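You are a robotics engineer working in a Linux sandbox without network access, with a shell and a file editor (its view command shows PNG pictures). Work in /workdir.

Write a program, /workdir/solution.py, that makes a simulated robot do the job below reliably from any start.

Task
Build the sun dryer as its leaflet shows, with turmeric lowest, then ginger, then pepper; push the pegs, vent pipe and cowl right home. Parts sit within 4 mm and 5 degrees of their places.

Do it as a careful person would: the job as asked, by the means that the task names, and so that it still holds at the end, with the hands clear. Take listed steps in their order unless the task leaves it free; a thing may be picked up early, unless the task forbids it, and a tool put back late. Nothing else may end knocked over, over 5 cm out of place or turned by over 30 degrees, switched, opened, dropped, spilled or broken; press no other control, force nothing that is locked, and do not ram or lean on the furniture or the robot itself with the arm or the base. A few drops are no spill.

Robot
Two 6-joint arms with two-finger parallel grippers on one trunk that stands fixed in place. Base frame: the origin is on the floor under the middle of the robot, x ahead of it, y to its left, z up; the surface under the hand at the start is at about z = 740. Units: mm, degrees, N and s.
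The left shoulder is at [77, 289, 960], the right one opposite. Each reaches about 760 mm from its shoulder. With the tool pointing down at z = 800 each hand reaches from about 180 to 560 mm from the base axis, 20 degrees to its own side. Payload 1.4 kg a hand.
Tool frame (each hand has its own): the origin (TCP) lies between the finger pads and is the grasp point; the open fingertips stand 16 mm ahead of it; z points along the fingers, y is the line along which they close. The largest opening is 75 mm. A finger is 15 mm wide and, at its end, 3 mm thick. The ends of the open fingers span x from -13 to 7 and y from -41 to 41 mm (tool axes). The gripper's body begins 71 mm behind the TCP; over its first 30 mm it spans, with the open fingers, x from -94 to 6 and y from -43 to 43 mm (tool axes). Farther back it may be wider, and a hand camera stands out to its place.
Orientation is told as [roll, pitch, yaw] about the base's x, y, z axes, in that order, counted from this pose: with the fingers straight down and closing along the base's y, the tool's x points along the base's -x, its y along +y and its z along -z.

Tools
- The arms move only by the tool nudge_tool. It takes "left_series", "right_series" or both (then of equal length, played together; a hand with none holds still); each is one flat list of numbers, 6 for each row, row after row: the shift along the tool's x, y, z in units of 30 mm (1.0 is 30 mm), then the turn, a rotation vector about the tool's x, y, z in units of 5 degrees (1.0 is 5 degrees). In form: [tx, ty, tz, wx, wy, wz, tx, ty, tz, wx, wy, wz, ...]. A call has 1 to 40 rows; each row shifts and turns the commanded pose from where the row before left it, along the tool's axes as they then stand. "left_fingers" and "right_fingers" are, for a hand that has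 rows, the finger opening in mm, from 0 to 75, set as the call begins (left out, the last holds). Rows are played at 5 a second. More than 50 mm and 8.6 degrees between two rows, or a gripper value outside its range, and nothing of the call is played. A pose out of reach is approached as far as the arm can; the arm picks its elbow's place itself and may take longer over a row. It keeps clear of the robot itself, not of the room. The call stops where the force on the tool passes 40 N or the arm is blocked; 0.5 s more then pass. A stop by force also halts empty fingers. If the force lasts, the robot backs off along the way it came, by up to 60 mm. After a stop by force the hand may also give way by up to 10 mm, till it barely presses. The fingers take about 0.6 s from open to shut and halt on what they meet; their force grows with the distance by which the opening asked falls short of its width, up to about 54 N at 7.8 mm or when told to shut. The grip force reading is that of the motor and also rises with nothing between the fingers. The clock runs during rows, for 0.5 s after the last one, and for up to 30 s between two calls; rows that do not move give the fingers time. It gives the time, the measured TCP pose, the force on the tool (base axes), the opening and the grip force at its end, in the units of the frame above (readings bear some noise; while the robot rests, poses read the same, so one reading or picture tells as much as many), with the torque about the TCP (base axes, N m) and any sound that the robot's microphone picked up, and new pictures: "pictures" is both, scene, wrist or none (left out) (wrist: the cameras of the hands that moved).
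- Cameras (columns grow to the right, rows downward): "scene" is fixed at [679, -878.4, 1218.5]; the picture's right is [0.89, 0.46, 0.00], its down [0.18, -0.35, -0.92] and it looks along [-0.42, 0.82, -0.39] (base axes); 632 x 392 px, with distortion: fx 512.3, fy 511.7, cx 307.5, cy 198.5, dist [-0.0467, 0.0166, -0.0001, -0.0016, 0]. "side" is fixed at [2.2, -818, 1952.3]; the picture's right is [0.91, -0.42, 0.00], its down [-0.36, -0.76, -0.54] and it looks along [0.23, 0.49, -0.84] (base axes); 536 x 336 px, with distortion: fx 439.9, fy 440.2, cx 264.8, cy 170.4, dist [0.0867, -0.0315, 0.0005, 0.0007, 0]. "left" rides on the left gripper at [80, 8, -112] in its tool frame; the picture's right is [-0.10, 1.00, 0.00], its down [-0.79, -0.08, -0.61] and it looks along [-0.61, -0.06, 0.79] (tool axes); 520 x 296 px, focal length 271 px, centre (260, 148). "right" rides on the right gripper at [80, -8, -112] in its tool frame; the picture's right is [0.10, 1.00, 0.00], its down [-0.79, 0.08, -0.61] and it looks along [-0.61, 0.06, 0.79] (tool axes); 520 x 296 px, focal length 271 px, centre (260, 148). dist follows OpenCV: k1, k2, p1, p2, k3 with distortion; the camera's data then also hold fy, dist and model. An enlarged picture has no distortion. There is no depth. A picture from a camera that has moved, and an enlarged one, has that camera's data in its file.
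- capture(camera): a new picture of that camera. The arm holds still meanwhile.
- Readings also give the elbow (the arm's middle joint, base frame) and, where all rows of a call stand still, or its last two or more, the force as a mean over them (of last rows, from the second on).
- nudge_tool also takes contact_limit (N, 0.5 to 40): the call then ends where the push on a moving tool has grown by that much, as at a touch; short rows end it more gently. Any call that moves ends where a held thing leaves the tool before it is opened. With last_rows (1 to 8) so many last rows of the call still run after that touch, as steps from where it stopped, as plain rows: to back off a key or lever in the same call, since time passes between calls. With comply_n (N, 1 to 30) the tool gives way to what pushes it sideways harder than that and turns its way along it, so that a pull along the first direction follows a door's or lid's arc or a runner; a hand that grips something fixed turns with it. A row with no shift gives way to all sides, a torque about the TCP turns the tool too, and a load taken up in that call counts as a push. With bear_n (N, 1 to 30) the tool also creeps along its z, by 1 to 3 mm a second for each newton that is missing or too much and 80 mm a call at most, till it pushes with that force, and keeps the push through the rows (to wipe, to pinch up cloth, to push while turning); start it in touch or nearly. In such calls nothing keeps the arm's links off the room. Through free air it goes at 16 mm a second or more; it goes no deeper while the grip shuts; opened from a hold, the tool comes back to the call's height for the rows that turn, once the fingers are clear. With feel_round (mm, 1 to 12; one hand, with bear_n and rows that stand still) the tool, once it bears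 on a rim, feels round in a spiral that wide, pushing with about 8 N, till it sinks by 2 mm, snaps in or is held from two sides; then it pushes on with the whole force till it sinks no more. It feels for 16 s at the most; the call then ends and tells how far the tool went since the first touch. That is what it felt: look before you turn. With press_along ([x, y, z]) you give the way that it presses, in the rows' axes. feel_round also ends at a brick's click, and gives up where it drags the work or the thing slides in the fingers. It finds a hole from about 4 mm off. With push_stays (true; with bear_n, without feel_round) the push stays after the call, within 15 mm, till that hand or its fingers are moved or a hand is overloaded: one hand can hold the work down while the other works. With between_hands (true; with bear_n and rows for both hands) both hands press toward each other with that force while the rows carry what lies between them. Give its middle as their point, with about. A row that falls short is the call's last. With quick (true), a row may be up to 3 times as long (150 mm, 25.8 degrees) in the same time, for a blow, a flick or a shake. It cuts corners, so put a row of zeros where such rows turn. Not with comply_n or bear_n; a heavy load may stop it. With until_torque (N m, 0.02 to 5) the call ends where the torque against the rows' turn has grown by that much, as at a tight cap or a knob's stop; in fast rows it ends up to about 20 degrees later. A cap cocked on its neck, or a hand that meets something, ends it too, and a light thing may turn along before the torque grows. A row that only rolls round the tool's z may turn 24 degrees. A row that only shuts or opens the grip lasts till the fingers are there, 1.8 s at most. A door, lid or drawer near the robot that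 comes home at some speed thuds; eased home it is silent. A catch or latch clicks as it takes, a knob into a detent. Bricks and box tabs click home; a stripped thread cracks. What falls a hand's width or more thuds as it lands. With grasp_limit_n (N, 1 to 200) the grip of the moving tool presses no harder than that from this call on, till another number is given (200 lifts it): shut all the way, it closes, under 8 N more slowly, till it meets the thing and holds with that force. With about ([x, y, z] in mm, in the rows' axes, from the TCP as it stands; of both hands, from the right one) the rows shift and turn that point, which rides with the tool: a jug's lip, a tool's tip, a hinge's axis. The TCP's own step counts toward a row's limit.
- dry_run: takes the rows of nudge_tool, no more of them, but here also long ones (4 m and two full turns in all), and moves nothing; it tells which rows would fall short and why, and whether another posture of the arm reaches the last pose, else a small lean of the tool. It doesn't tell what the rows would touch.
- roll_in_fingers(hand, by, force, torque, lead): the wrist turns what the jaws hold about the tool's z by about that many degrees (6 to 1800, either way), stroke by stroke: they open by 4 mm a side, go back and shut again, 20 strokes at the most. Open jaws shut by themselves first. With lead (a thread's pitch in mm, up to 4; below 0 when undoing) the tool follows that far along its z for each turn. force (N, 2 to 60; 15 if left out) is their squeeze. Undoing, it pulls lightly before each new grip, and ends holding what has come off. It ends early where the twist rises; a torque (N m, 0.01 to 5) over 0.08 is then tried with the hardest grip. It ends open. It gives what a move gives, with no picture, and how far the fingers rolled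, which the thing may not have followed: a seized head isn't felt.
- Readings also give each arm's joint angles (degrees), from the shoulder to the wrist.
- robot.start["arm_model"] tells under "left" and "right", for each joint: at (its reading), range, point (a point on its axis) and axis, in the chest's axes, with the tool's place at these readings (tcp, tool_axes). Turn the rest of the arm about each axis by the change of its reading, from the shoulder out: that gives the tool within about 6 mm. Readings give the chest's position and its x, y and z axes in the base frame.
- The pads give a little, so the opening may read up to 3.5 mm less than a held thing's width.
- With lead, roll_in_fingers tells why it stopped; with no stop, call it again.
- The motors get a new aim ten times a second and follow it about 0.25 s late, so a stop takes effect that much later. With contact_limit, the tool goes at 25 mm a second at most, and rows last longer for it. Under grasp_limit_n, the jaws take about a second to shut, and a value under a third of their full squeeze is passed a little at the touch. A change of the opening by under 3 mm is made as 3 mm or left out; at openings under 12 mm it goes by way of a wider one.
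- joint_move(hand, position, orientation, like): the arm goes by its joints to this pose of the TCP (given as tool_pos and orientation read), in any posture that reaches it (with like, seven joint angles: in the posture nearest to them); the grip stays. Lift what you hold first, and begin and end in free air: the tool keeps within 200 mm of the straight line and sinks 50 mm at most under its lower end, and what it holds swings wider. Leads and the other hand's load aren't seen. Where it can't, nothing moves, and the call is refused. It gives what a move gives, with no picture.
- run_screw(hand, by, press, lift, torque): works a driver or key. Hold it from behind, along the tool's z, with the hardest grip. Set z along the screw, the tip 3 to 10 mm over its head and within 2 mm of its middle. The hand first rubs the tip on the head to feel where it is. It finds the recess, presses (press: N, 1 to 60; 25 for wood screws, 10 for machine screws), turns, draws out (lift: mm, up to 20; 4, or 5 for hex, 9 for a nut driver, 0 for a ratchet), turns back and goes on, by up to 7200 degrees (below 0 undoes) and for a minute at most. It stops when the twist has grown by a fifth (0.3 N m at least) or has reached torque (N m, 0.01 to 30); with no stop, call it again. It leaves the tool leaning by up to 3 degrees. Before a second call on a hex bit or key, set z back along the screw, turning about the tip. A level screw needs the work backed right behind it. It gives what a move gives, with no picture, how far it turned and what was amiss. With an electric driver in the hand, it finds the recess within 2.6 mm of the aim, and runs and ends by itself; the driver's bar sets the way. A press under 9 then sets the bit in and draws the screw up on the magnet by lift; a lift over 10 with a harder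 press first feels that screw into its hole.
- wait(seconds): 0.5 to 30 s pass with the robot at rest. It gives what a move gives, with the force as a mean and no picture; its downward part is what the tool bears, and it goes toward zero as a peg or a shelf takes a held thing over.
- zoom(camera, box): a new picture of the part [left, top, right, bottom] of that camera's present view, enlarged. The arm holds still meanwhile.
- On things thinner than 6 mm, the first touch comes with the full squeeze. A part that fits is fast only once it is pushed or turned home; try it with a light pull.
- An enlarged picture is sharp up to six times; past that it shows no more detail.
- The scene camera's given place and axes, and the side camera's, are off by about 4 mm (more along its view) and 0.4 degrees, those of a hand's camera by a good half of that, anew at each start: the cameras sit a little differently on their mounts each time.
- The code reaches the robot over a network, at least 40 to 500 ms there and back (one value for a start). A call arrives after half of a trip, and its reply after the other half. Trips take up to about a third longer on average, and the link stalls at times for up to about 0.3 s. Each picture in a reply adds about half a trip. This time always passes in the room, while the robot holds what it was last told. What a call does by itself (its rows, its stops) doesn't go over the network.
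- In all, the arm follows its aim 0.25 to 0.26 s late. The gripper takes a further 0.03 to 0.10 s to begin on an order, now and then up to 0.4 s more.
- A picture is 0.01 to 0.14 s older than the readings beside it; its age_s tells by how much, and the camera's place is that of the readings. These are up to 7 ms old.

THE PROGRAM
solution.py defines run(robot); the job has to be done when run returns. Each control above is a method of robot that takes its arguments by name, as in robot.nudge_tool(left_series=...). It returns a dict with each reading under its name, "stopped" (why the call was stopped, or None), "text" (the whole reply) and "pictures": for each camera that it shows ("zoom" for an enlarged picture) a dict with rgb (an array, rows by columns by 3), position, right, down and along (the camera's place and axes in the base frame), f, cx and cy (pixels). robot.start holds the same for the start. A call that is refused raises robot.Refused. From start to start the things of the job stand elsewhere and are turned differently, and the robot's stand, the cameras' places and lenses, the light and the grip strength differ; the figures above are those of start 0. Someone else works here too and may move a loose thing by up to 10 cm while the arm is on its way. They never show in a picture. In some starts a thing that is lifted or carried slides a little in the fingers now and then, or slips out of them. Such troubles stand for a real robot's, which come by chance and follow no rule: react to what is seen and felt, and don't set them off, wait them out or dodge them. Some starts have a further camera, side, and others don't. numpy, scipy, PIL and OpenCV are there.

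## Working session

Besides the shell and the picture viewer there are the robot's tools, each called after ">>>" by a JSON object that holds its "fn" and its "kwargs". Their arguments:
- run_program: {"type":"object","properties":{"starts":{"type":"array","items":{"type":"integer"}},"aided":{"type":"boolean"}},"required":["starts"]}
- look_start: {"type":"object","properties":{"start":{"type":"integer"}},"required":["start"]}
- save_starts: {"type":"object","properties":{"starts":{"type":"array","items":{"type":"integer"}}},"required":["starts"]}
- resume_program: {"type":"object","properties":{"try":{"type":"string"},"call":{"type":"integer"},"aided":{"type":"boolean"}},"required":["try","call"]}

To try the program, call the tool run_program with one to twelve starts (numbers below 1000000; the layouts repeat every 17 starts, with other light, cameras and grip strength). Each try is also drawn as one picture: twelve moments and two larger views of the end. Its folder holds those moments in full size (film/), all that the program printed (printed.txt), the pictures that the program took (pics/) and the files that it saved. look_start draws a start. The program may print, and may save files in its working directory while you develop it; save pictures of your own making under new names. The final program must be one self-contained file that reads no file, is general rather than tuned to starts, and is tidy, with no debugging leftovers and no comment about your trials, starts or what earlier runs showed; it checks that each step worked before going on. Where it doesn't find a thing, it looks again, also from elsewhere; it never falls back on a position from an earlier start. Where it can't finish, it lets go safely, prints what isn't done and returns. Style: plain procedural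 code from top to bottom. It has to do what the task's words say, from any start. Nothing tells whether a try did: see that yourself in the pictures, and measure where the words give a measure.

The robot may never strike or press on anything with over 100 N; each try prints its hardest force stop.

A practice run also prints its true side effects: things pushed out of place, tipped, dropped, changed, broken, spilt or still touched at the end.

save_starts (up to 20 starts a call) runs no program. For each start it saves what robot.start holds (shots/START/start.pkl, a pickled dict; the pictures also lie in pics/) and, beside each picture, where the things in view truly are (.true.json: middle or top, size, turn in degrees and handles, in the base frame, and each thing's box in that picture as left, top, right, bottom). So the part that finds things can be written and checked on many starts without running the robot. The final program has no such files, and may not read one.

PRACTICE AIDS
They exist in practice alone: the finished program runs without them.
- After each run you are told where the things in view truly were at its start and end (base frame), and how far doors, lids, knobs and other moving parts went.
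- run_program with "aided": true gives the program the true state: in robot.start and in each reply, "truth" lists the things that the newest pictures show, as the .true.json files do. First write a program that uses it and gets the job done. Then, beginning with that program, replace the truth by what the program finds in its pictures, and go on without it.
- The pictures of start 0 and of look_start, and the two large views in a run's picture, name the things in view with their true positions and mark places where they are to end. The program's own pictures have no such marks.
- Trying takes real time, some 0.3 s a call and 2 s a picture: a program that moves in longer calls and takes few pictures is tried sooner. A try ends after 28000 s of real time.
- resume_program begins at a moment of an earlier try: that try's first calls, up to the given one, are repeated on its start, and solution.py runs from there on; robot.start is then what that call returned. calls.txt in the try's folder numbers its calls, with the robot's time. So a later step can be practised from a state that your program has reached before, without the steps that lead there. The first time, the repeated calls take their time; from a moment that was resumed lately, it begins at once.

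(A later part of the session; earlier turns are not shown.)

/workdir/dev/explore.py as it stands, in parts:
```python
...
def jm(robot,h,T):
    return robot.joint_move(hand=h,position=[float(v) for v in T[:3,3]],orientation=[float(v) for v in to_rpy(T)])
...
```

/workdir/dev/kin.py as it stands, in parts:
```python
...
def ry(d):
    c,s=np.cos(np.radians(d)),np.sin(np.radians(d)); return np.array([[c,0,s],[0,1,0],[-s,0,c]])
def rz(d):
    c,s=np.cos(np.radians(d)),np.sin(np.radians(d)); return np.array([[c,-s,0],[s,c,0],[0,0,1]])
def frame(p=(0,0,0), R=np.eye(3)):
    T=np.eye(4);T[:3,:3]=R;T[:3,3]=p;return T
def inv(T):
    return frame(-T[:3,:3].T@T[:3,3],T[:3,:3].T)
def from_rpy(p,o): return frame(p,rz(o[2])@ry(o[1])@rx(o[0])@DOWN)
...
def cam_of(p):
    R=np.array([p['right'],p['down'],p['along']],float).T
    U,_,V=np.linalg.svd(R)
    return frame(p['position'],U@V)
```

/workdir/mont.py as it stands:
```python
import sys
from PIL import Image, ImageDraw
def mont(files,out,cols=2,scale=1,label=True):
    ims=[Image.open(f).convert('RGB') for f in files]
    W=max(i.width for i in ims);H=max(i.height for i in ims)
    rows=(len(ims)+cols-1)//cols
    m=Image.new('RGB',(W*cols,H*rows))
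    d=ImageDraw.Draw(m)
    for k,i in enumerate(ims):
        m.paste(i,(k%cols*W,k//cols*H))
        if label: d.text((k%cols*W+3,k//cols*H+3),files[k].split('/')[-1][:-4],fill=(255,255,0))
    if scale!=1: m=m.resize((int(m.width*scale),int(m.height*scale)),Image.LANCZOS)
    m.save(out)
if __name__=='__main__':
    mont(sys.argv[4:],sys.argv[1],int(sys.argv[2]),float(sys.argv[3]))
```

View /tmp/m.png

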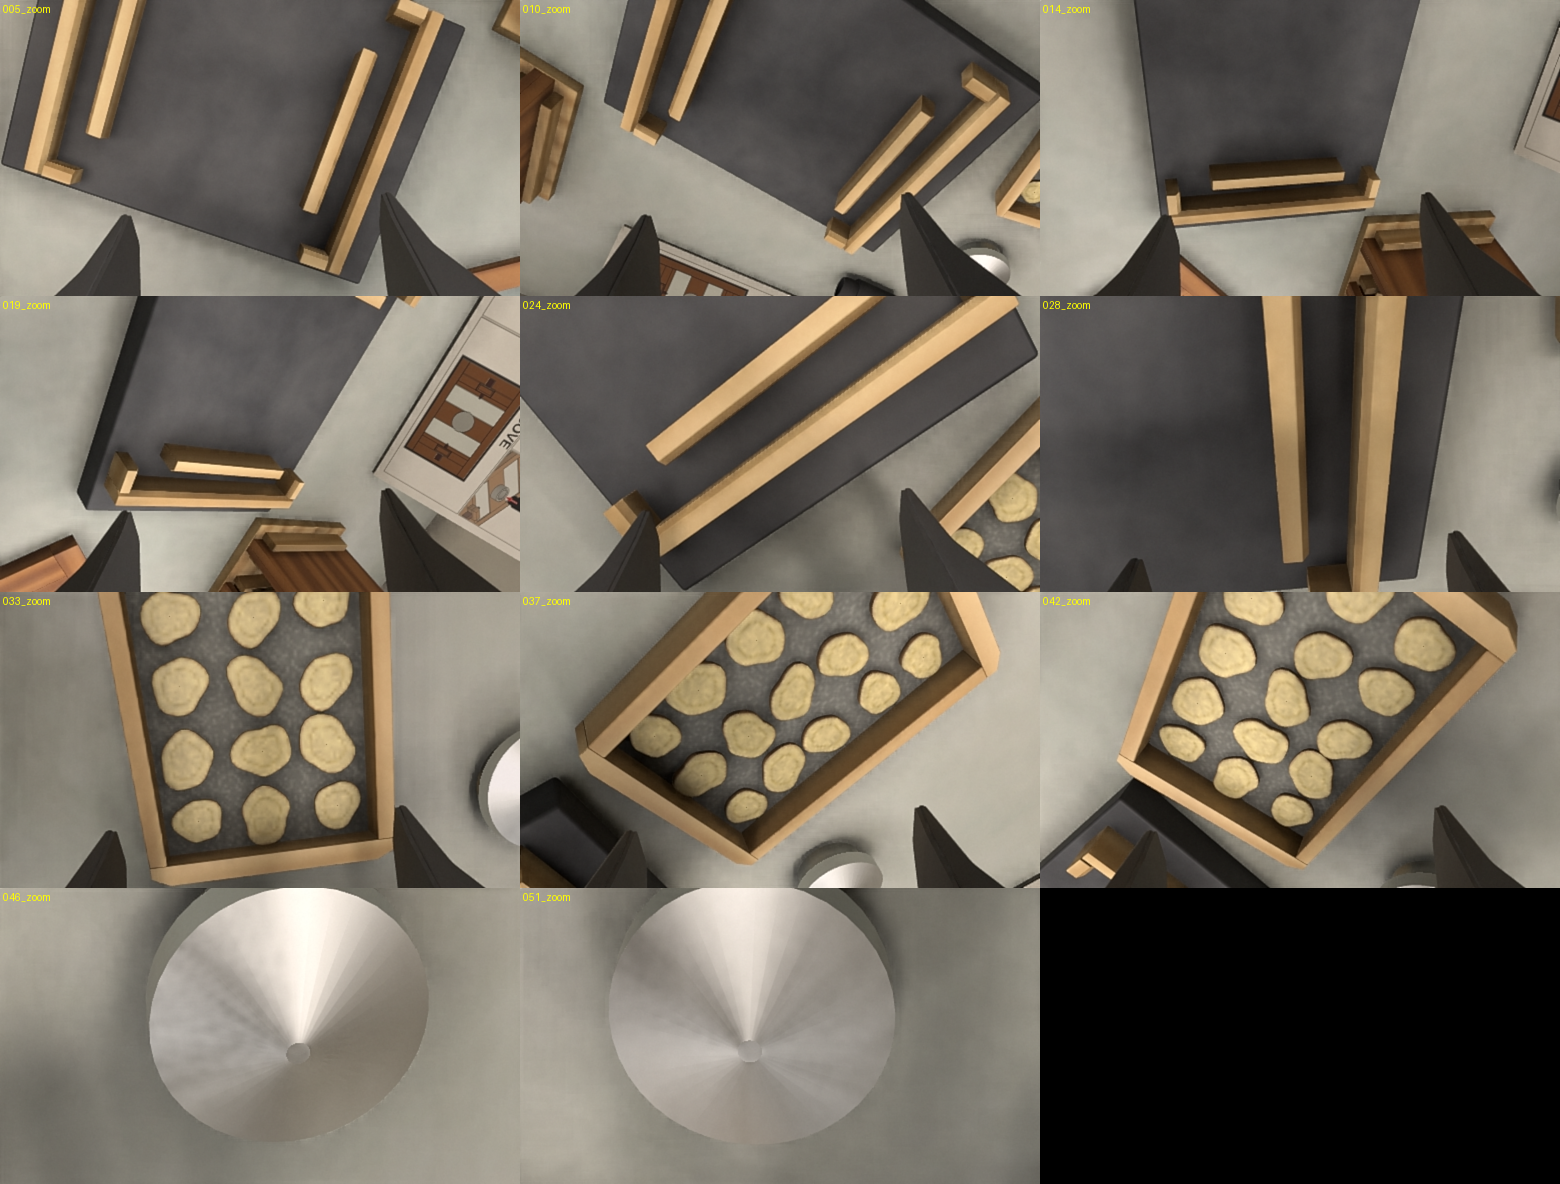

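View /tmp/m2.png

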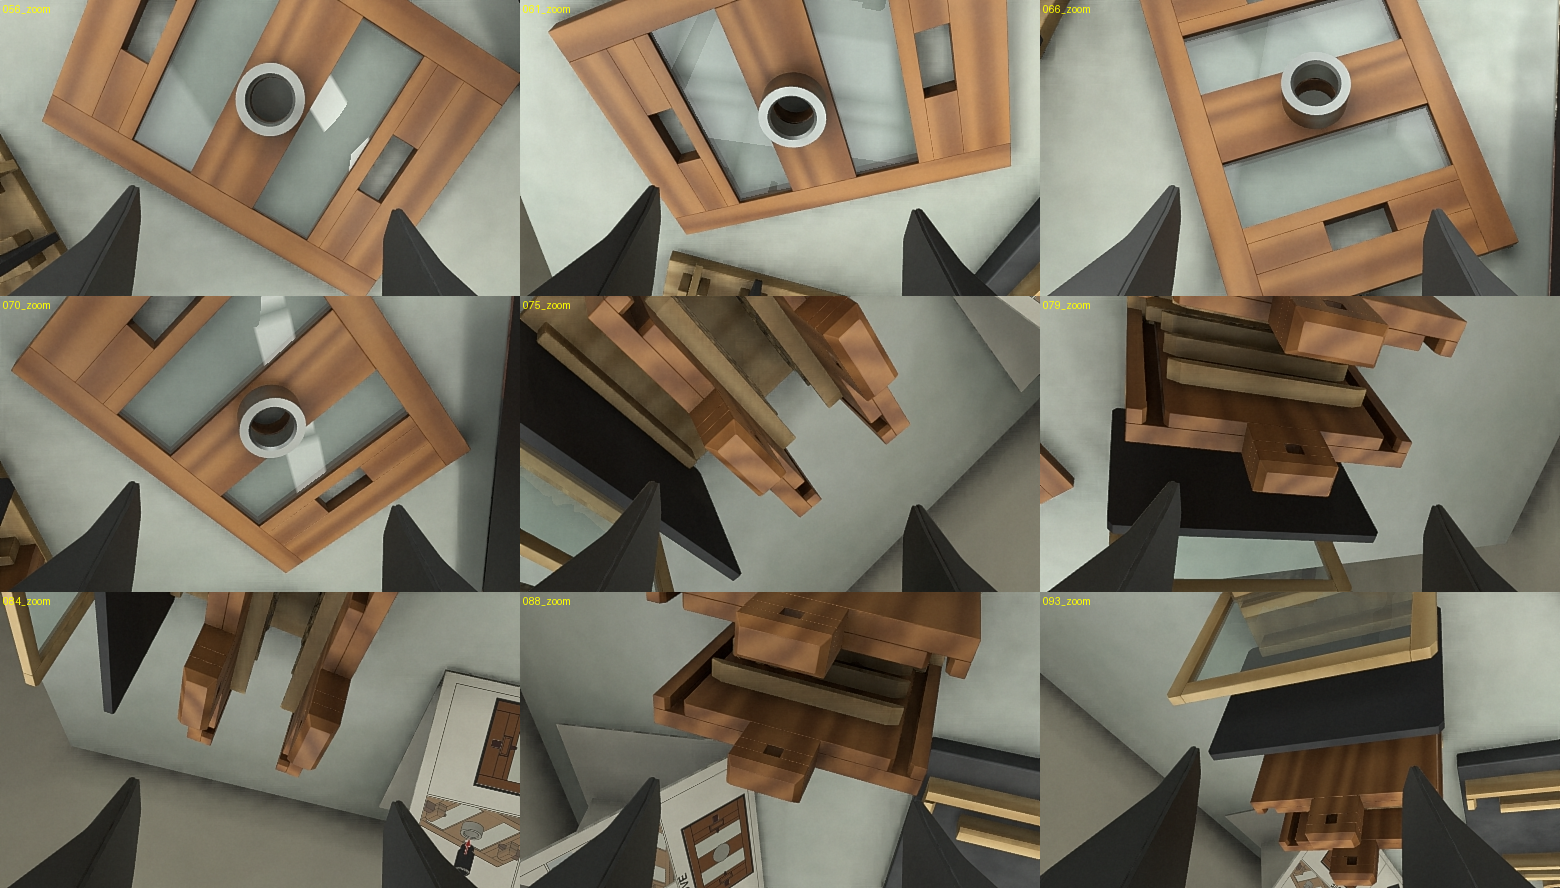

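```bash
cd /workdir; cat > solution.py <<'E'
import sys;sys.path.insert(0,'/workdir/dev')
from explore import *
import json
LOG=[]
def run(robot):
    st=robot.start
    p0=st['pictures']['scene'];C=cam_of(p0)
    robot.nudge_tool(left_series=[0,0,-1,0,0,0]*3,right_series=[0,0,-1,0,0,0]*3)
    jm(robot,'left',from_rpy((200,480,1060),(0,0,0)))
    jm(robot,'right',from_rpy((180,-500,1080),(0,0,0)))
    seen=set()
    for t in st['truth']:
        if t['name'] not in ('slate dryer base','dryer side','turmeric tray','glazed dryer roof','roof peg','black vent pipe','vent cowl','panel holder','framed front pane') or t['name'] in seen: continue
        seen.add(t['name'])
        c=inv(C)@np.append(t['centre'],1)
        u=p0['f']*c[0]/c[2]+p0['cx'];v=p0['f']*c[1]/c[2]+p0['cy']
        rad=np.linalg.norm(t['size'])/2*p0['f']/c[2]
        w=max(rad*1.05,52);hh=w*.62
        if t['name'] in('dryer side','framed front pane'): hh=rad*.95;w=hh/.62
        b=[max(0,u-w),max(0,v-hh),min(632,u+w),min(392,v+hh)]
        if b[3]-b[1]<20: continue
        r=robot.zoom(camera='scene',box=[float(x) for x in b])
        LOG.append(dict(tag=t['name'],h='scene',truth=st['truth'],pic=r['pictures']['zoom']))
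    pickle.dump(LOG,open('geo.pkl','wb'))
E
```

```text
(no output)
```

>>> {"fn": "run_program", "kwargs": {"starts": [6,8,15], "aided": true}}

```text
start 6: the program crashed; ended at 2 s after 2 calls; force stops 0; side effects: none; picture: runs/006_start6/film.png
truly, at the start (base frame, mm): slate dryer base middle [467.0, -128.0, 760.0], turned -34.0 degrees; dryer side middle [559.0, -345.0, 832.0], turned -84.0 degrees; dryer side middle [565.0, -395.0, 832.0], turned 96.0 degrees; black back panel middle [572.0, -460.0, 814.0], turned 6.0 degrees; turmeric tray middle [293.0, 117.0, 749.0], turned -77.0 degrees; ginger tray middle [475.0, 120.0, 749.0], turned -102.0 degrees; pepper tray middle [427.0, 342.0, 749.0], turned 91.0 degrees; framed front pane middle [577.0, -509.0, 814.0], turned 6.0 degrees; glazed dryer roof middle [310.0, -409.0, 754.0], turned -99.0 degrees; roof peg middle [233.0, -72.0, 747.0], turned 174.0 degrees; roof peg middle [275.0, -223.0, 747.0], turned -150.0 degrees; black vent pipe middle [584.0, 166.0, 754.0], turned 33.0 degrees; vent cowl middle [577.0, 301.0, 754.0], turned -60.0 degrees; panel holder middle [568.0, -425.0, 756.0], turned -84.0 degrees
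truly, at the end (base frame, mm): slate dryer base middle [467.0, -128.0, 760.0], turned -34.0 degrees; dryer side middle [559.0, -345.0, 832.0], turned -84.0 degrees; dryer side middle [565.0, -395.0, 832.0], turned 96.0 degrees; black back panel middle [572.0, -460.0, 814.0], turned 6.0 degrees; turmeric tray middle [293.0, 117.0, 749.0], turned -77.0 degrees; ginger tray middle [475.0, 120.0, 749.0], turned -102.0 degrees; pepper tray middle [427.0, 342.0, 749.0], turned 91.0 degrees; framed front pane middle [577.0, -509.0, 814.0], turned 6.0 degrees; glazed dryer roof middle [310.0, -409.0, 754.0], turned -99.0 degrees; roof peg middle [233.0, -72.0, 747.0], turned 174.0 degrees; roof peg middle [275.0, -223.0, 747.0], turned -150.0 degrees; black vent pipe middle [584.0, 166.0, 754.0], turned 33.0 degrees; vent cowl middle [577.0, 301.0, 754.0], turned -60.0 degrees
Traceback (most recent call last):
  File "solution.py", line 9, in run
    jm(robot,'left',from_rpy((200,480,1060),(0,0,0)))
    ~~^^^^^^^^^^^^^^^^^^^^^^^^^^^^^^^^^^^^^^^^^^^^^^^
  File "/workdir/dev/explore.py", line 28, in jm
    return robot.joint_move(hand=h,position=[float(v) for v in T[:3,3]],orientation=[float(v) for v in to_rpy(T)])
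           ~~~~~~~~~~~~~~~~^^^^^^^^^^^^^^^^^^^^^^^^^^^^^^^^^^^^^^^^^^^^^^^^^^^^^^^^^^^^^^^^^^^^^^^^^^^^^^^^^^^^^^^
Refused: it found no way there; nothing moved

start 8: the program crashed; ended at 1 s after 2 calls; force stops 0; side effects: none; picture: runs/006_start8/film.png
truly, at the start (base frame, mm): slate dryer base middle [471.0, -190.0, 760.0], turned 26.0 degrees; dryer side middle [598.0, -387.0, 832.0], turned -96.0 degrees; dryer side middle [592.0, -437.0, 832.0], turned 84.0 degrees; black back panel middle [585.0, -502.0, 814.0], turned -6.0 degrees; turmeric tray middle [278.0, 58.0, 749.0], turned 135.0 degrees; ginger tray middle [435.0, 55.0, 749.0], turned -90.0 degrees; pepper tray middle [311.0, 216.0, 749.0], turned 4.0 degrees; framed front pane middle [579.0, -551.0, 814.0], turned -6.0 degrees; glazed dryer roof middle [357.0, -501.0, 754.0], turned -87.0 degrees; roof peg middle [251.0, -56.0, 747.0], turned -6.0 degrees; roof peg middle [280.0, -313.0, 747.0], turned -1.0 degrees; black vent pipe middle [544.0, -5.0, 754.0], turned -129.0 degrees; vent cowl middle [565.0, 136.0, 754.0], turned 134.0 degrees; panel holder middle [589.0, -467.0, 756.0], turned -96.0 degrees; red handwheel middle [310.0, 425.0, 748.0], turned -90.0 degrees
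truly, at the end (base frame, mm): slate dryer base middle [471.0, -190.0, 760.0], turned 26.0 degrees; dryer side middle [598.0, -387.0, 832.0], turned -96.0 degrees; dryer side middle [592.0, -437.0, 832.0], turned 84.0 degrees; black back panel middle [585.0, -502.0, 814.0], turned -6.0 degrees; turmeric tray middle [278.0, 58.0, 749.0], turned 135.0 degrees; ginger tray middle [435.0, 55.0, 749.0], turned -90.0 degrees; pepper tray middle [311.0, 216.0, 749.0], turned 4.0 degrees; framed front pane middle [579.0, -551.0, 814.0], turned -6.0 degrees; glazed dryer roof middle [357.0, -501.0, 754.0], turned -87.0 degrees; roof peg middle [251.0, -56.0, 747.0], turned -6.0 degrees; roof peg middle [280.0, -313.0, 747.0], turned -1.0 degrees; black vent pipe middle [544.0, -5.0, 754.0], turned -129.0 degrees; vent cowl middle [565.0, 136.0, 754.0], turned 134.0 degrees; panel holder middle [589.0, -467.0, 756.0], turned -96.0 degrees
Traceback (most recent call last):
  File "solution.py", line 9, in run
    jm(robot,'left',from_rpy((200,480,1060),(0,0,0)))
    ~~^^^^^^^^^^^^^^^^^^^^^^^^^^^^^^^^^^^^^^^^^^^^^^^
  File "/workdir/dev/explore.py", line 28, in jm
    return robot.joint_move(hand=h,position=[float(v) for v in T[:3,3]],orientation=[float(v) for v in to_rpy(T)])
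           ~~~~~~~~~~~~~~~~^^^^^^^^^^^^^^^^^^^^^^^^^^^^^^^^^^^^^^^^^^^^^^^^^^^^^^^^^^^^^^^^^^^^^^^^^^^^^^^^^^^^^^^
Refused: it found no way there; nothing moved

start 15: the program crashed; ended at 1 s after 2 calls; force stops 0; side effects: none; picture: runs/006_start15/film.png
truly, at the start (base frame, mm): slate dryer base middle [489.0, 2.0, 760.0], turned 91.0 degrees; dryer side middle [491.0, -190.0, 832.0], turned -81.0 degrees; dryer side middle [499.0, -240.0, 832.0], turned 99.0 degrees; black back panel middle [509.0, -304.0, 814.0], turned 9.0 degrees; turmeric tray middle [263.0, 376.0, 749.0], turned -96.0 degrees; ginger tray middle [389.0, 282.0, 749.0], turned -92.0 degrees; pepper tray middle [458.0, 486.0, 749.0], turned -31.0 degrees; framed front pane middle [517.0, -353.0, 814.0], turned 9.0 degrees; glazed dryer roof middle [312.0, -285.0, 754.0], turned -95.0 degrees; roof peg middle [291.0, -30.0, 747.0], turned 170.0 degrees; roof peg middle [283.0, 96.0, 747.0], turned -169.0 degrees; black vent pipe middle [511.0, 269.0, 754.0], turned -151.0 degrees; vent cowl middle [496.0, 346.0, 754.0], turned -120.0 degrees; panel holder middle [504.0, -269.0, 756.0], turned -81.0 degrees; sun dryer leaflet middle [717.0, 213.0, 873.0], turned -92.0 degrees
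truly, at the end (base frame, mm): slate dryer base middle [489.0, 2.0, 760.0], turned 91.0 degrees; dryer side middle [491.0, -190.0, 832.0], turned -81.0 degrees; dryer side middle [499.0, -240.0, 832.0], turned 99.0 degrees; black back panel middle [509.0, -304.0, 814.0], turned 9.0 degrees; turmeric tray middle [263.0, 376.0, 749.0], turned -96.0 degrees; ginger tray middle [389.0, 282.0, 749.0], turned -92.0 degrees; pepper tray middle [458.0, 486.0, 749.0], turned -31.0 degrees; framed front pane middle [517.0, -353.0, 814.0], turned 9.0 degrees; glazed dryer roof middle [312.0, -285.0, 754.0], turned -95.0 degrees; roof peg middle [291.0, -30.0, 747.0], turned 170.0 degrees; roof peg middle [283.0, 96.0, 747.0], turned -169.0 degrees; black vent pipe middle [511.0, 269.0, 754.0], turned -151.0 degrees; vent cowl middle [496.0, 346.0, 754.0], turned -120.0 degrees; panel holder middle [504.0, -269.0, 756.0], turned -81.0 degrees; sun dryer leaflet middle [717.0, 213.0, 873.0], turned -92.0 degrees
Traceback (most recent call last):
  File "solution.py", line 9, in run
    jm(robot,'left',from_rpy((200,480,1060),(0,0,0)))
    ~~^^^^^^^^^^^^^^^^^^^^^^^^^^^^^^^^^^^^^^^^^^^^^^^
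  File "/workdir/dev/explore.py", line 28, in jm
    return robot.joint_move(hand=h,position=[float(v) for v in T[:3,3]],orientation=[float(v) for v in to_rpy(T)])
           ~~~~~~~~~~~~~~~~^^^^^^^^^^^^^^^^^^^^^^^^^^^^^^^^^^^^^^^^^^^^^^^^^^^^^^^^^^^^^^^^^^^^^^^^^^^^^^^^^^^^^^^
Refused: it found no way there; nothing moved
```

```bash
cd /workdir; ls runs
```

```text
002_start1
003_start0
004_start1
005_start0
006_start15
006_start6
006_start8
```

```bash
cd /workdir; python3 - <<'E'
import re
s=open('solution.py').read()
s=s.replace("jm(robot,'left',from_rpy((200,480,1060),(0,0,0)))","jm(robot,'left',fk('left',[-20,-10,80,70,90,0]))").replace("jm(robot,'right',from_rpy((180,-500,1080),(0,0,0)))","jm(robot,'right',fk('right',[-10,-20,80,70,90,0]))")
s=s.replace("    robot.nudge_tool(left_series=[0,0,-1,0,0,0]*3,right_series=[0,0,-1,0,0,0]*3)\n","")
open('solution.py','w').write(s)
E
```

```text
(no output)
```

>>> {"fn": "run_program", "kwargs": {"starts": [6,15], "aided": true}}

```text
start 6: the program ran to its end; ended at 7 s after 11 calls; force stops 0; side effects: none; picture: runs/007_start6/film.png
truly, at the start (base frame, mm): slate dryer base middle [467.0, -128.0, 760.0], turned -34.0 degrees; dryer side middle [559.0, -345.0, 832.0], turned -84.0 degrees; dryer side middle [565.0, -395.0, 832.0], turned 96.0 degrees; black back panel middle [572.0, -460.0, 814.0], turned 6.0 degrees; turmeric tray middle [293.0, 117.0, 749.0], turned -77.0 degrees; ginger tray middle [475.0, 120.0, 749.0], turned -102.0 degrees; pepper tray middle [427.0, 342.0, 749.0], turned 91.0 degrees; framed front pane middle [577.0, -509.0, 814.0], turned 6.0 degrees; glazed dryer roof middle [310.0, -409.0, 754.0], turned -99.0 degrees; roof peg middle [233.0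, -72.0, 747.0], turned 174.0 degrees; roof peg middle [275.0, -223.0, 747.0], turned -150.0 degrees; black vent pipe middle [584.0, 166.0, 754.0], turned 33.0 degrees; vent cowl middle [577.0, 301.0, 754.0], turned -60.0 degrees; panel holder middle [568.0, -425.0, 756.0], turned -84.0 degrees
truly, at the end (base frame, mm): slate dryer base middle [467.0, -128.0, 760.0], turned -34.0 degrees; dryer side middle [559.0, -345.0, 832.0], turned -84.0 degrees; dryer side middle [565.0, -395.0, 832.0], turned 96.0 degrees; black back panel middle [572.0, -460.0, 814.0], turned 6.0 degrees; turmeric tray middle [293.0, 117.0, 749.0], turned -77.0 degrees; ginger tray middle [475.0, 120.0, 749.0], turned -102.0 degrees; pepper tray middle [427.0, 342.0, 749.0], turned 91.0 degrees; framed front pane middle [577.0, -509.0, 814.0], turned 6.0 degrees; glazed dryer roof middle [310.0, -409.0, 754.0], turned -99.0 degrees; roof peg middle [233.0, -72.0, 747.0], turned 174.0 degrees; roof peg middle [275.0, -223.0, 747.0], turned -150.0 degrees; black vent pipe middle [584.0, 166.0, 754.0], turned 33.0 degrees; vent cowl middle [577.0, 301.0, 754.0], turned -60.0 degrees; press spindle middle [495.0, 495.0, 785.0], turned -90.0 degrees; red handwheel middle [310.0, 475.0, 748.0], turned -90.0 degrees; brass column middle [495.0, 555.0, 792.0], turned -90.0 degrees

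start 15: the program ran to its end; ended at 5 s after 11 calls; force stops 0; side effects: none; picture: runs/007_start15/film.png
truly, at the start (base frame, mm): slate dryer base middle [489.0, 2.0, 760.0], turned 91.0 degrees; dryer side middle [491.0, -190.0, 832.0], turned -81.0 degrees; dryer side middle [499.0, -240.0, 832.0], turned 99.0 degrees; black back panel middle [509.0, -304.0, 814.0], turned 9.0 degrees; turmeric tray middle [263.0, 376.0, 749.0], turned -96.0 degrees; ginger tray middle [389.0, 282.0, 749.0], turned -92.0 degrees; pepper tray middle [458.0, 486.0, 749.0], turned -31.0 degrees; framed front pane middle [517.0, -353.0, 814.0], turned 9.0 degrees; glazed dryer roof middle [312.0, -285.0, 754.0], turned -95.0 degrees; roof peg middle [291.0, -30.0, 747.0], turned 170.0 degrees; roof peg middle [283.0, 96.0, 747.0], turned -169.0 degrees; black vent pipe middle [511.0, 269.0, 754.0], turned -151.0 degrees; vent cowl middle [496.0, 346.0, 754.0], turned -120.0 degrees; panel holder middle [504.0, -269.0, 756.0], turned -81.0 degrees; sun dryer leaflet middle [717.0, 213.0, 873.0], turned -92.0 degrees
truly, at the end (base frame, mm): slate dryer base middle [489.0, 2.0, 760.0], turned 91.0 degrees; dryer side middle [491.0, -190.0, 832.0], turned -81.0 degrees; dryer side middle [499.0, -240.0, 832.0], turned 99.0 degrees; black back panel middle [509.0, -304.0, 814.0], turned 9.0 degrees; turmeric tray middle [263.0, 376.0, 749.0], turned -96.0 degrees; ginger tray middle [389.0, 282.0, 749.0], turned -92.0 degrees; pepper tray middle [458.0, 486.0, 749.0], turned -31.0 degrees; framed front pane middle [517.0, -353.0, 814.0], turned 9.0 degrees; glazed dryer roof middle [312.0, -285.0, 754.0], turned -95.0 degrees; roof peg middle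 [291.0, -30.0, 747.0], turned 170.0 degrees; roof peg middle [283.0, 96.0, 747.0], turned -169.0 degrees; black vent pipe middle [511.0, 269.0, 754.0], turned -151.0 degrees; vent cowl middle [496.0, 346.0, 754.0], turned -120.0 degrees
```

```bash
cd /workdir; python3 mont.py /tmp/m.png 3 1 runs/007_start6/pics/*zoom.png;  python3 mont.py /tmp/m2.png 3 1 runs/007_start15/pics/*zoom.png
```

```text
(no output)
```

View /tmp/m.png

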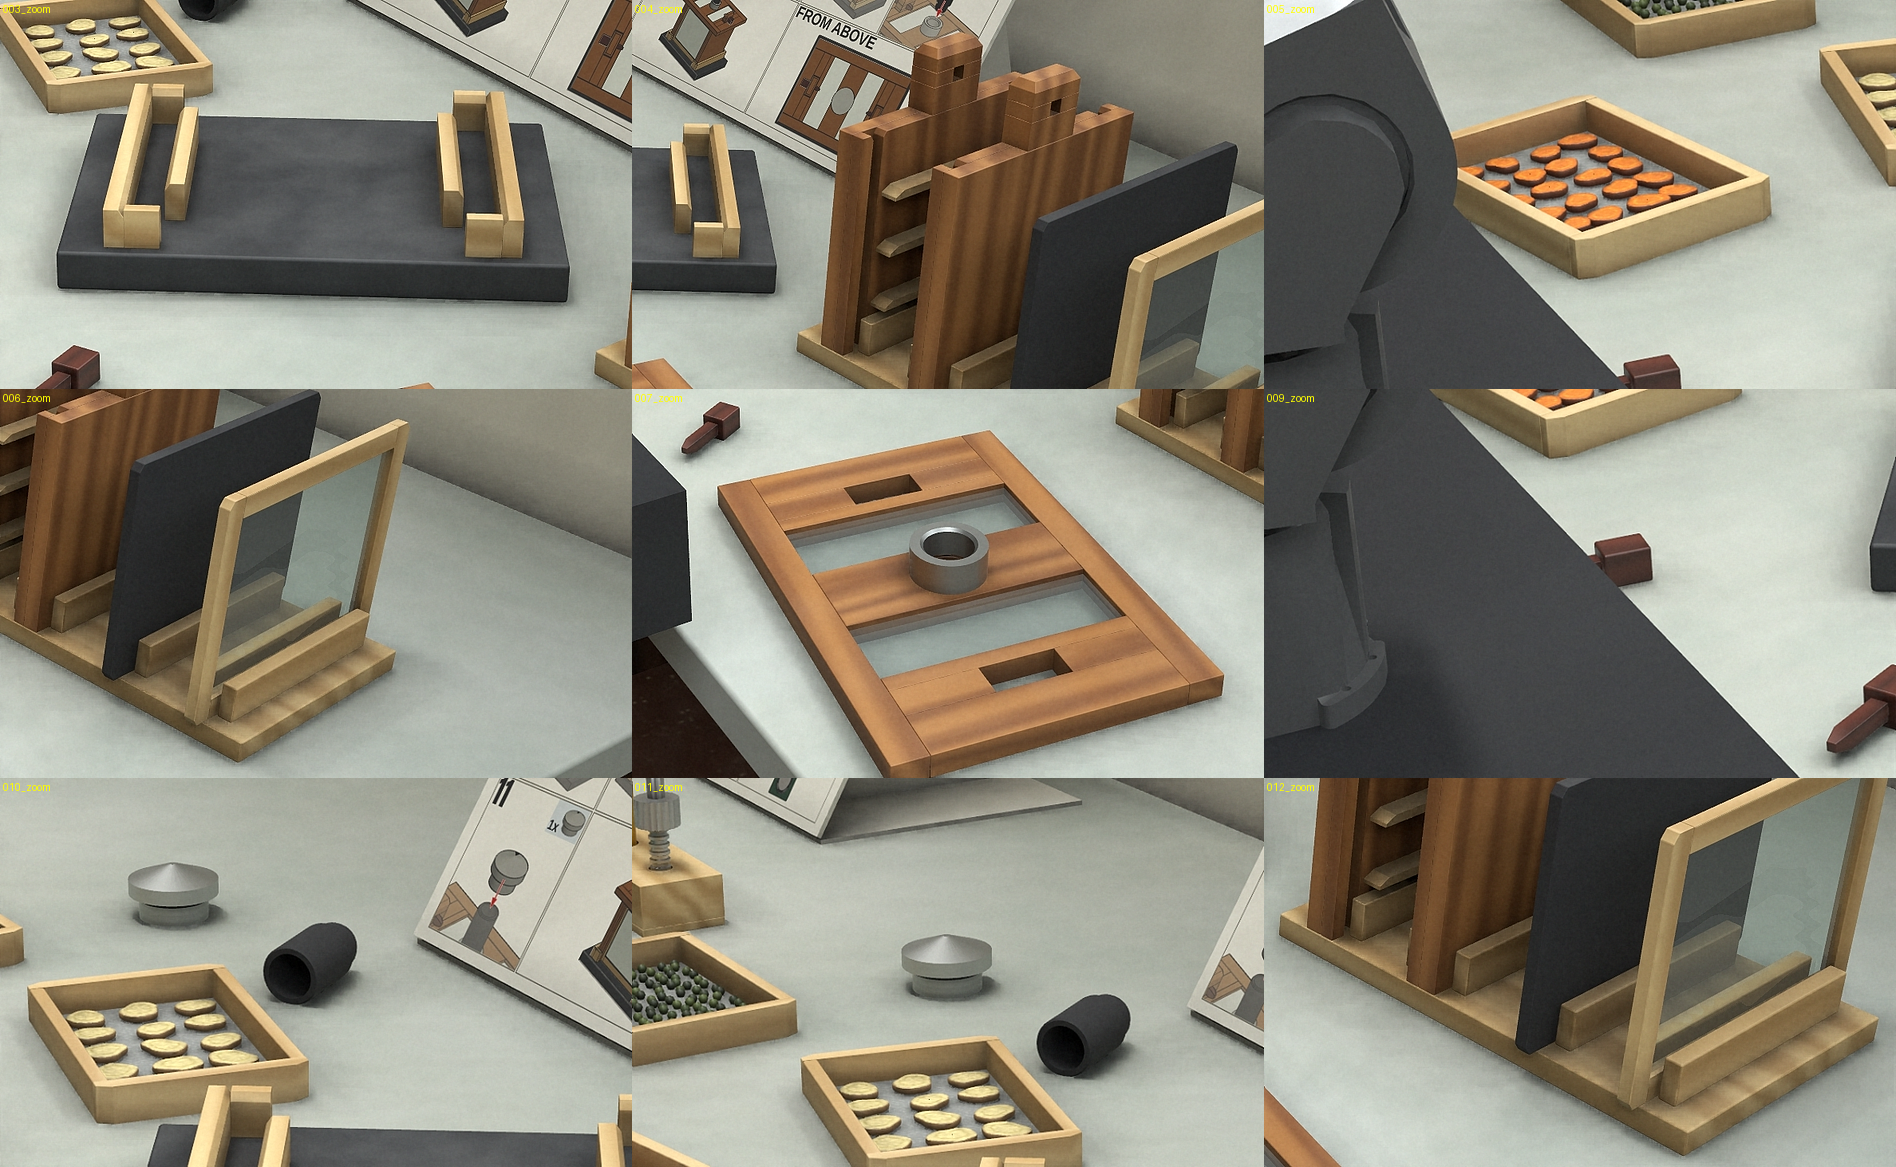

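```bash
cd /workdir; cat > dev/geom.py <<'E'
from kin import *
import cv2
from scipy.spatial import ConvexHull

COLOURS = {'table': (175, 175, 165), 'slate': (75, 74, 80), 'pine': (215, 172, 115), 'teak': (170, 105, 60),
           'black': (42, 42, 44), 'peg': (95, 48, 42), 'metal': (175, 175, 175), 'hole': (35, 28, 24),
           'mesh': (105, 100, 90), 'robot': (50, 48, 46)}
MATS = list(COLOURS)
LOGC = np.log(np.array([COLOURS[m] for m in MATS], float) + 20)

def box(x0, x1, y0, y1, z0, z1):
    return np.array([(x, y, z) for x in (x0, x1) for y in (y0, y1) for z in (z0, z1)], float)

def prism(outline, lo, hi, axis):
    return np.array([np.insert(np.array(p, float), axis, w) for w in (lo, hi) for p in outline])

def lathe(profile, n=32):
    a = np.arange(n) * 2 * np.pi / n
    return np.array([(r * np.cos(t), r * np.sin(t), z) for r, z in profile for t in a])

def mirrored(solids, axis):
    flip = np.where(np.arange(3) == axis, -1.0, 1.0)
    return solids + [(m, v * flip) for m, v in solids]

def build(solids):
    planes, first, mats, edges, verts, owner = [], [], [], [], [], []
    for m, v in solids:
        hull = ConvexHull(v)
        eq = hull.equations
        same = np.abs(eq[:, None] - eq[None]).max(2) < 1e-5
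        face = same.argmax(1)
        off = sum(map(len, verts))
        for i, tri in enumerate(hull.simplices):
            for k, j in enumerate(hull.neighbors[i]):
                if face[i] < face[j]:
                    edges.append(np.delete(tri, k) + off)
        first.append(sum(map(len, planes)))
        planes.append(eq[np.unique(face)])
        owner += [len(mats)] * len(planes[-1])
        mats.append(MATS.index(m))
        verts.append(v)
    verts = np.vstack(verts)
    mid = (verts.min(0) + verts.max(0)) / 2
    return dict(planes=np.vstack(planes).astype(np.float32), first=np.array(first), mats=np.array(mats), edges=np.array(edges),
                verts=verts, owner=np.array(owner), mid=mid, radius=np.linalg.norm(verts - mid, axis=1).max())

def apply(T, P):
    return P @ T[:3, :3].T + T[:3, 3]

def cast(scene, rays, shrink=0.0, faces=True):
    """scene: list of (model, pose in the camera). Depth, material and normal where each ray lands."""
    depth = np.full(len(rays), np.inf); mat = np.zeros(len(rays), int); normal = np.zeros((len(rays), 3))
    unit = rays / np.linalg.norm(rays, axis=1)[:, None]
    for model, T in scene:
        c = apply(T, model['mid'])
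        idx = np.flatnonzero(c @ c - np.maximum(unit @ c, 0) ** 2 < model['radius'] ** 2)
        if not len(idx):
            continue
        n = (model['planes'][:, :3] @ T[:3, :3].T).astype(np.float32)
        d = (model['planes'][:, 3] + shrink - n @ T[:3, 3]).astype(np.float32)
        den = n @ rays[idx].T.astype(np.float32)
        den[np.abs(den) < 1e-9] = 1e-9
        t = -d[:, None] / den
        enter = np.where(den < 0, t, -np.inf)
        t_in = np.maximum.reduceat(enter, model['first'])
        t_out = np.minimum.reduceat(np.where(den > 0, t, np.inf), model['first'])
        t_in[(t_in > t_out) | (t_in <= 0)] = np.inf
        k = t_in.argmin(0)
        hit = t_in[k, np.arange(len(idx))]
        near = hit < depth[idx]
        depth[idx[near]] = hit[near]
        if faces:
            mat[idx[near]] = model['mats'][k[near]]
            normal[idx[near]] = n[np.where(model['owner'][:, None] == k[near], enter[:, near], -np.inf).argmax(0)]
    return depth, mat, normal

def project(pic, P):
    return P[..., :2] / P[..., 2:] * pic['f'] + (pic['cx'] - .5, pic['cy'] - .5)

def rays_of(pic, uv):
    return np.column_stack([(uv - (pic['cx'] - .5, pic['cy'] - .5)) / pic['f'], np.ones(len(uv))])

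def edge_samples(pic, scene, k, up, step=5.0, cover=()):
    model, T = scene[k]
    V = apply(T, model['verts'])
    e = model['edges'][(V[model['edges'], 2] > 15).all(1)]
    a, b = project(pic, V[e[:, 0]]), project(pic, V[e[:, 1]])
    length = np.linalg.norm(b - a, axis=1)
    count = np.where(length > 1.2, np.clip(np.round(length / step), 1, 300), 0).astype(int)
    i = np.repeat(np.arange(len(e)), count)
    s = (np.arange(len(i)) - np.repeat(np.cumsum(count) - count, count) + .5) / count[i]
    P = V[e[i, 0]] * (1 - s[:, None]) + V[e[i, 1]] * s[:, None]
    uv = project(pic, P)
    t = (b - a)[i] / length[i, None]
    S = dict(P=P, uv=uv, n=np.column_stack([-t[:, 1], t[:, 0]]), e=e[i], s=s, span=np.minimum(length / np.maximum(count, 1) / step, 1)[i])
    H, W = pic['rgb'].shape[:2]
    S = pick(S, (uv > 3).all(1) & (uv < (W - 4, H - 4)).all(1))
    S = pick(S, cast(list(scene) + list(cover), S['P'] / S['P'][:, 2:], .04, False)[0] > S['P'][:, 2] - .02)
    sides = [cast(scene, rays_of(pic, S['uv'] + w * S['n'])) for w in (-.8, .8)]
    shade = []
    for depth, mat, normal in sides:
        normal[np.isinf(depth)] = up
        depth[np.isinf(depth)] = 1e4
        shade.append(LOGC[mat] + np.log(.55 + .45 * normal @ up * (normal @ up > -.2))[:, None])
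    (d0, m0, n0), (d1, m1, n1) = sides
    gap = np.abs(((rays_of(pic, S['uv'] + .8 * S['n']) * d1[:, None] - rays_of(pic, S['uv'] - .8 * S['n']) * d0[:, None]) * n0).sum(1))
    S['step'] = shade[1] - shade[0]
    S['mats'] = np.column_stack([m0, m1])
    return pick(S, (m0 != m1) | ((n0 * n1).sum(1) < .9) | (gap > 4))

def pick(S, keep):
    return {k: v[keep] for k, v in S.items()}

def log_image(pic):
    if 'log' not in pic:
        pic['log'] = np.log(cv2.GaussianBlur(pic['rgb'].astype(np.float32), (0, 0), .6) + 20)
        pic['lin'] = cv2.GaussianBlur(pic['rgb'].astype(np.float32), (0, 0), .6)
    return pic['log']

def profiles(pic, S, reach, key='log'):
    log_image(pic)
    o = np.arange(-reach - 1, reach + 1.01, .5)
    t = np.column_stack([S['n'][:, 1], -S['n'][:, 0]])
    c = 0
    for w in (-1.5, 0, 1.5):
        m = ((S['uv'] + w * t)[:, None] + o[None, :, None] * S['n'][:, None]).astype(np.float32)
        c = c + cv2.remap(pic[key], m[..., 0], m[..., 1], cv2.INTER_CUBIC, borderMode=cv2.BORDER_REPLICATE) / 3
    return c

def peaks(pic, S, reach):
    """For each sample: offsets along the normal (N, K) of the picture's edges and how well they suit (N, K)."""
    c = profiles(pic, S, reach, 'lin')
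    g = c[:, 2:] - c[:, :-2]
    level = c[:, 1:-1] + 20
    mag = np.linalg.norm(g, axis=2)
    m0, m1, m2 = mag[:, :-2], mag[:, 1:-1], mag[:, 2:]
    is_peak = (m1 > m0) & (m1 >= m2)
    off = np.arange(-reach, reach + .01, .5) + .25 * (m0 - m2) / np.minimum(m0 - 2 * m1 + m2, -1e-6)
    rel = (g / level)[:, 1:-1]
    size = np.linalg.norm(rel, axis=2)
    want = np.linalg.norm(S['step'], axis=1)
    cos = (rel * S['step'][:, None]).sum(2) / (size * want[:, None] + 1e-6)
    sure = np.clip(want / .5, 0, 1)[:, None]
    good = size ** 2 / (size ** 2 + (.03 + .06 * sure) ** 2) * (1 - sure * .85 * (1 - np.clip(.3 + cos, 0, 1))) * is_peak
    k = np.argsort(-good, 1)[:, :max(3, reach // 2)]
    return np.take_along_axis(off, k, 1), np.take_along_axis(good, k, 1)

def jacobian(pic, S):
    """Shift along the normal (px) for a shift (mm) and turn (rad) of the part, in camera axes about the camera."""
    P, n = S['P'], S['n']
    g = pic['f'] / P[:, 2:] * np.column_stack([n, -(n * P[:, :2]).sum(1) / P[:, 2]])
    return np.hstack([g, np.cross(P, g)])

def twist(x):
    return frame(x[:3], cv2.Rodrigues(np.asarray(x[3:6], float))[0])

def soft_fit(J, off, good, w, info, x0, sigmas, x=None):
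    x = np.zeros(J.shape[1]) if x is None else x
    for s in sigmas:
        r = off - (J @ x)[:, None]
        p = good * np.exp(-.5 * (r / s) ** 2)
        tot = p.sum(1)
        wt = w * tot / (tot + .15) / s ** 2
        target = (p * off).sum(1) / (tot + 1e-12)
        H = (J * wt[:, None]).T @ J
        x = np.linalg.solve(H + info, J.T @ (wt * target) + info @ x0)
    return x, H, p.max(1)

def draw(pic, S, ok=None, scale=2, img=None):
    if img is None: img = cv2.resize(pic['rgb'], None, fx=scale, fy=scale, interpolation=cv2.INTER_CUBIC)
    for i, (u, n) in enumerate(zip(S['uv'], S['n'])):
        t = np.array([n[1], -n[0]]) * .8
        c = (0, 255, 0) if ok is None or ok[i] > .3 else (255, 0, 255)
        a, b = [tuple(int(round(v)) for v in (((u + w * t) + .5) * scale - .5) * 16) for w in (-1, 1)]
        cv2.line(img, a, b, c, 1, cv2.LINE_AA, 4)
    return img
E
cat > dev/pm.py <<'E'
from geom import *
# parametric models for measuring
def base(p):
    L,W,h,H=120,85,p['h'],40
    c=p['c'];cz=p['cz']
    s=[('pine',prism([(p['o0'],h),(p['o1'],h),(p['o1'],H),(p['o0']+c,H),(p['o0'],H-cz)],-p['oy'],p['oy'],1)),
       ('pine',prism([(p['i0'],h),(p['i1'],h),(p['i1'],H-cz),(p['i1']-c,H),(p['i0'],H)],-p['iy'],p['iy'],1))]
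    s+=mirrored([('pine',prism([(p['e0'],h),(p['e1'],h),(p['e1'],H),(p['e0']+c,H),(p['e0'],H-cz)],p['ex'],p['o0'],0))],1)
    return [('slate',box(-L,L,-W,W,0,h))]+mirrored(s,0)
P={}
P['base']=dict(h=20,c=3,cz=4,o0=90.5,o1=100,oy=80,i0=64,i1=73.5,iy=48,e0=71,e1=80,ex=73.5)
def roof(p):
    t=p['t']
    s=[('teak',box(p['m1'],115,-p['fy'],p['fy'],0,t)),('teak',box(p['w1'],p['m0'],-p['fy'],p['fy'],0,t))]
    s+=mirrored([('teak',box(p['m0'],p['m1'],p['my'],p['fy'],0,t))],1)
    return mirrored(s,0)+mirrored([('teak',box(-115,115,p['fy'],80,0,t))],1)+[('teak',box(-p['w0'],p['w0'],-p['fy'],p['fy'],0,t)),
      ('metal',lathe([(p['r'],t),(p['r'],28)])),('hole',lathe([(p['ri'],27),(p['ri'],28.05)]))]
P['roof']=dict(t=12,m0=73,m1=91,my=19,fy=62,w0=22,w1=62,r=19,ri=14)
def tray(p):
    a,b,w,c,cx=70.5,49,p['w'],p['c'],p['cx']
    e=[('pine',prism([(a-p['we'],-b),(a-cx,-b),(a,-b+c),(a,b-c),(a-cx,b),(a-p['we'],b)],0,18,2))]
    return mirrored(e,0)+mirrored([('pine',box(-a+p['we'],a-p['we'],b-w,b,0,18))],1)+[('mesh',box(-a+p['we'],a-p['we'],-b+w,b-w,0,p['f']))]
P['tray']=dict(w=6,we=6,c=5,cx=3,f=2)
def side(p):
    # x: outer face at 0, inner face at t
    t,h,g=p['t'],p['h'],p['g']
    s=[('teak',box(0,g,-70,70,0,h)),('teak',box(g,t,-p['g0'],p['g0'],0,h))]+mirrored([('teak',box(g,t,p['g1'],70,0,h))],1)
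    s+=[('teak',np.vstack([box(0,t,-p['ty'],p['ty'],h,160-p['tz']),box(p['tcx'],t-p['tcx'],-p['ty']+p['tcy'],p['ty']-p['tcy'],160,160)[::2]]))]
    s+=[('hole',box(-.05,t+.05,-p['hy'],p['hy'],p['hz0'],p['hz1']))]
    for k in ('r1','r2','r3'):
        z=p[k]
        s+=[('pine',prism([(-p['ry'],z-p['rt']),(p['ry'],z-p['rt']),(p['ry'],z-p['rcz']),(p['ry']-p['rc'],z),(-p['ry']+p['rc'],z),(-p['ry'],z-p['rcz'])],t,26,0))]
    return [(m,v-(13,0,0)) for m,v in s]
P['side']=dict(t=16,h=124,g=9,g0=53,g1=61,ty=18,tz=6,tcx=3,tcy=4,hy=4,hz0=140,hz1=148,r1=32,r2=64,r3=96,ry=48,rt=6,rc=7,rcz=4)
def outline(p):
    c,cz,b,bz=p['c'],p['cz'],p['b'],p['bz']
    return [(78-b,0),(78,bz),(78,124-cz),(78-c,124)]
def back(p):
    o=outline(p)
    return [('black',prism(o+[(-x,z) for x,z in o],-3,3,1))]
P['back']=dict(c=3,cz=4,b=3,bz=4)
def pane(p):
    w=p['w']
    return mirrored([('pine',prism(outline(p)+[(78-w,124),(78-w,0)],-3,3,1))],0)+[('pine',box(w-78,78-w,-3,3,0,p['wb'])),('pine',box(w-78,78-w,-3,3,124-p['wt'],124))]
P['pane']=dict(c=3,cz=4,b=3,bz=4,w=10,wb=10,wt=10)
def holder(p):
    s=[('pine',box(-110,110,-70,70,0,12))]
    for x,g in ((p['x1'],p['gs']),(p['x2'],p['gs']),(p['x3'],p['gp']),(p['x4'],p['gp'])):
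        s+=[('pine',box(x+g,x+g+p['w'],-p['y'],p['y'],12,32)),('pine',box(x-g-p['w'],x-g,-p['y'],p['y'],12,32))]
    return s
P['holder']=dict(x1=-85,x2=-25,x3=35,x4=85,gs=9,gp=4,w=8,y=55)
def peg(p):
    a=23.5;s=p['s'];sz=p['sz']
    return [('peg',box(-a,-a+p['hl'],-7,7,0,14)),('peg',np.vstack([box(-a+p['hl'],a-p['c'],-s,s,7-sz,7+sz),box(a,a,-p['e'],p['e'],7-p['ez'],7+p['ez'])[:4]]))]
P['peg']=dict(hl=16,s=3.5,sz=3.5,c=6,e=2,ez=2)
def pipe(p):
    return [('black',lathe([(p['R'],p['l']),(p['R'],54)])),('black',lathe([(p['r']-p['c'],0),(p['r'],p['cz']),(p['r'],p['l'])]))]
P['pipe']=dict(R=14.5,r=12,l=14,c=1.5,cz=2)
def cowl(p):
    return [('metal',lathe([(24,p['z0']),(24,p['z1']),(p['rt'],29)])),('metal',lathe([(p['r'],0),(p['r'],p['z0'])]))]
P['cowl']=dict(z0=13,z1=19,rt=2,r=18)
FN=dict(base=base,roof=roof,tray=tray,side=side,back=back,pane=pane,holder=holder,peg=peg,pipe=pipe,cowl=cowl)
KIND={'slate dryer base':'base','dryer side':'side','black back panel':'back','turmeric tray':'tray','ginger tray':'tray','pepper tray':'tray','framed front pane':'pane','glazed dryer roof':'roof','roof peg':'peg','black vent pipe':'pipe','vent cowl':'cowl','panel holder':'holder'}
def true_things(s):
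    import json,glob
    th={}
    for f in sorted(glob.glob(f'/workdir/shots/{s%17}/pics/*.true.json')):
        for t in json.load(open(f))['things']:
            if t['name'] in KIND: th[(t['name'],tuple(t['centre']))]=t
    return list(th.values())
def true_pose(t):
    c=t['centre']
    if t['name']=='black vent pipe':
        return frame((c[0],c[1],754.5),rz(t['yaw'])@ry(90))@frame((0,0,-27))
    return frame((c[0],c[1],t['foot_top_z'][0]),rz(t['yaw']))
E
cat > /tmp/t1.py <<'E'
import sys;sys.path.insert(0,'/workdir/dev')
from pm import *
import pickle,time
from PIL import Image
M={k:build(FN[k](P[k])) for k in FN}
L=pickle.load(open('/workdir/runs/007_start6/geo.pkl','rb'))
th=true_things(6);out=[]
for e in L:
    pic=e['pic'];C=cam_of(pic)
    scene=[(M[KIND[t['name']]],inv(C)@true_pose(t)) for t in th]
    t0=time.time()
    SS=[edge_samples(pic,scene,k,C[2,:3]) for k in range(len(scene))]
    S={k:np.concatenate([s[k] for s in SS]) for k in SS[0]}
    off,good=peaks(pic,S,30);J=jacobian(pic,S)
    info=np.diag(1/np.array([4,4,6,.007,.007,.007])**2)
    x,H,ok=soft_fit(J,off,good,S['span'],info,np.zeros(6),np.geomspace(12,.7,25))
    print(len(J),time.time()-t0,x.round(3),(ok>.3).mean())
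    scene=[(m,twist(x)@T) for m,T in scene]
    SS=[edge_samples(pic,scene,k,C[2,:3]) for k in range(len(scene))]
    S={k:np.concatenate([s[k] for s in SS]) for k in SS[0]}
    out.append(draw(pic,S,scale=1.5))
Image.fromarray(np.vstack([np.hstack(out[0:2]),np.hstack([out[4],out[8]]),np.hstack([out[2],out[6]])])).save('/tmp/m.png')
E
python3 /tmp/t1.py
```

```text
1353 0.08140230178833008 [ 1.0818e+01  8.5890e+00  2.9751e+01  1.2000e-02 -9.0000e-03 -2.0000e-03] 0.44789356984478934
1547 0.10051083564758301 [ 8.785e+00 -1.614e+00  7.125e+00  3.000e-03 -1.000e-02 -2.000e-03] 0.5384615384615384
815 0.039678096771240234 [-5.3800e-01 -2.2460e+00  1.0166e+01  3.0000e-03  0.0000e+00 -0.0000e+00] 0.5865030674846625
1348 0.07793331146240234 [ 8.593e+00 -7.180e-01  7.298e+00  4.000e-03 -9.000e-03 -1.000e-03] 0.6824925816023739
1197 0.06651902198791504 [ 2.7040e+00  9.7600e-01  1.0832e+01  6.0000e-03 -1.0000e-03 -0.0000e+00] 0.7552213868003341
413 0.026592731475830078 [-7.448e+00 -4.950e-01 -2.855e+00  5.000e-03  9.000e-03 -2.000e-03] 0.46246973365617433
985 0.0567317008972168 [ 1.7695e+01  2.9930e+00  2.8452e+01  8.0000e-03 -1.5000e-02  2.0000e-03] 0.4873096446700508
838 0.04521536827087402 [ 5.7440e+00 -4.1330e+00  1.0828e+01  2.0000e-03 -5.0000e-03  0.0000e+00] 0.46897374701670647
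1667 0.09745359420776367 [ 7.322e+00  1.037e+00  9.355e+00  6.000e-03 -7.000e-03 -1.000e-03] 0.6022795440911818
```

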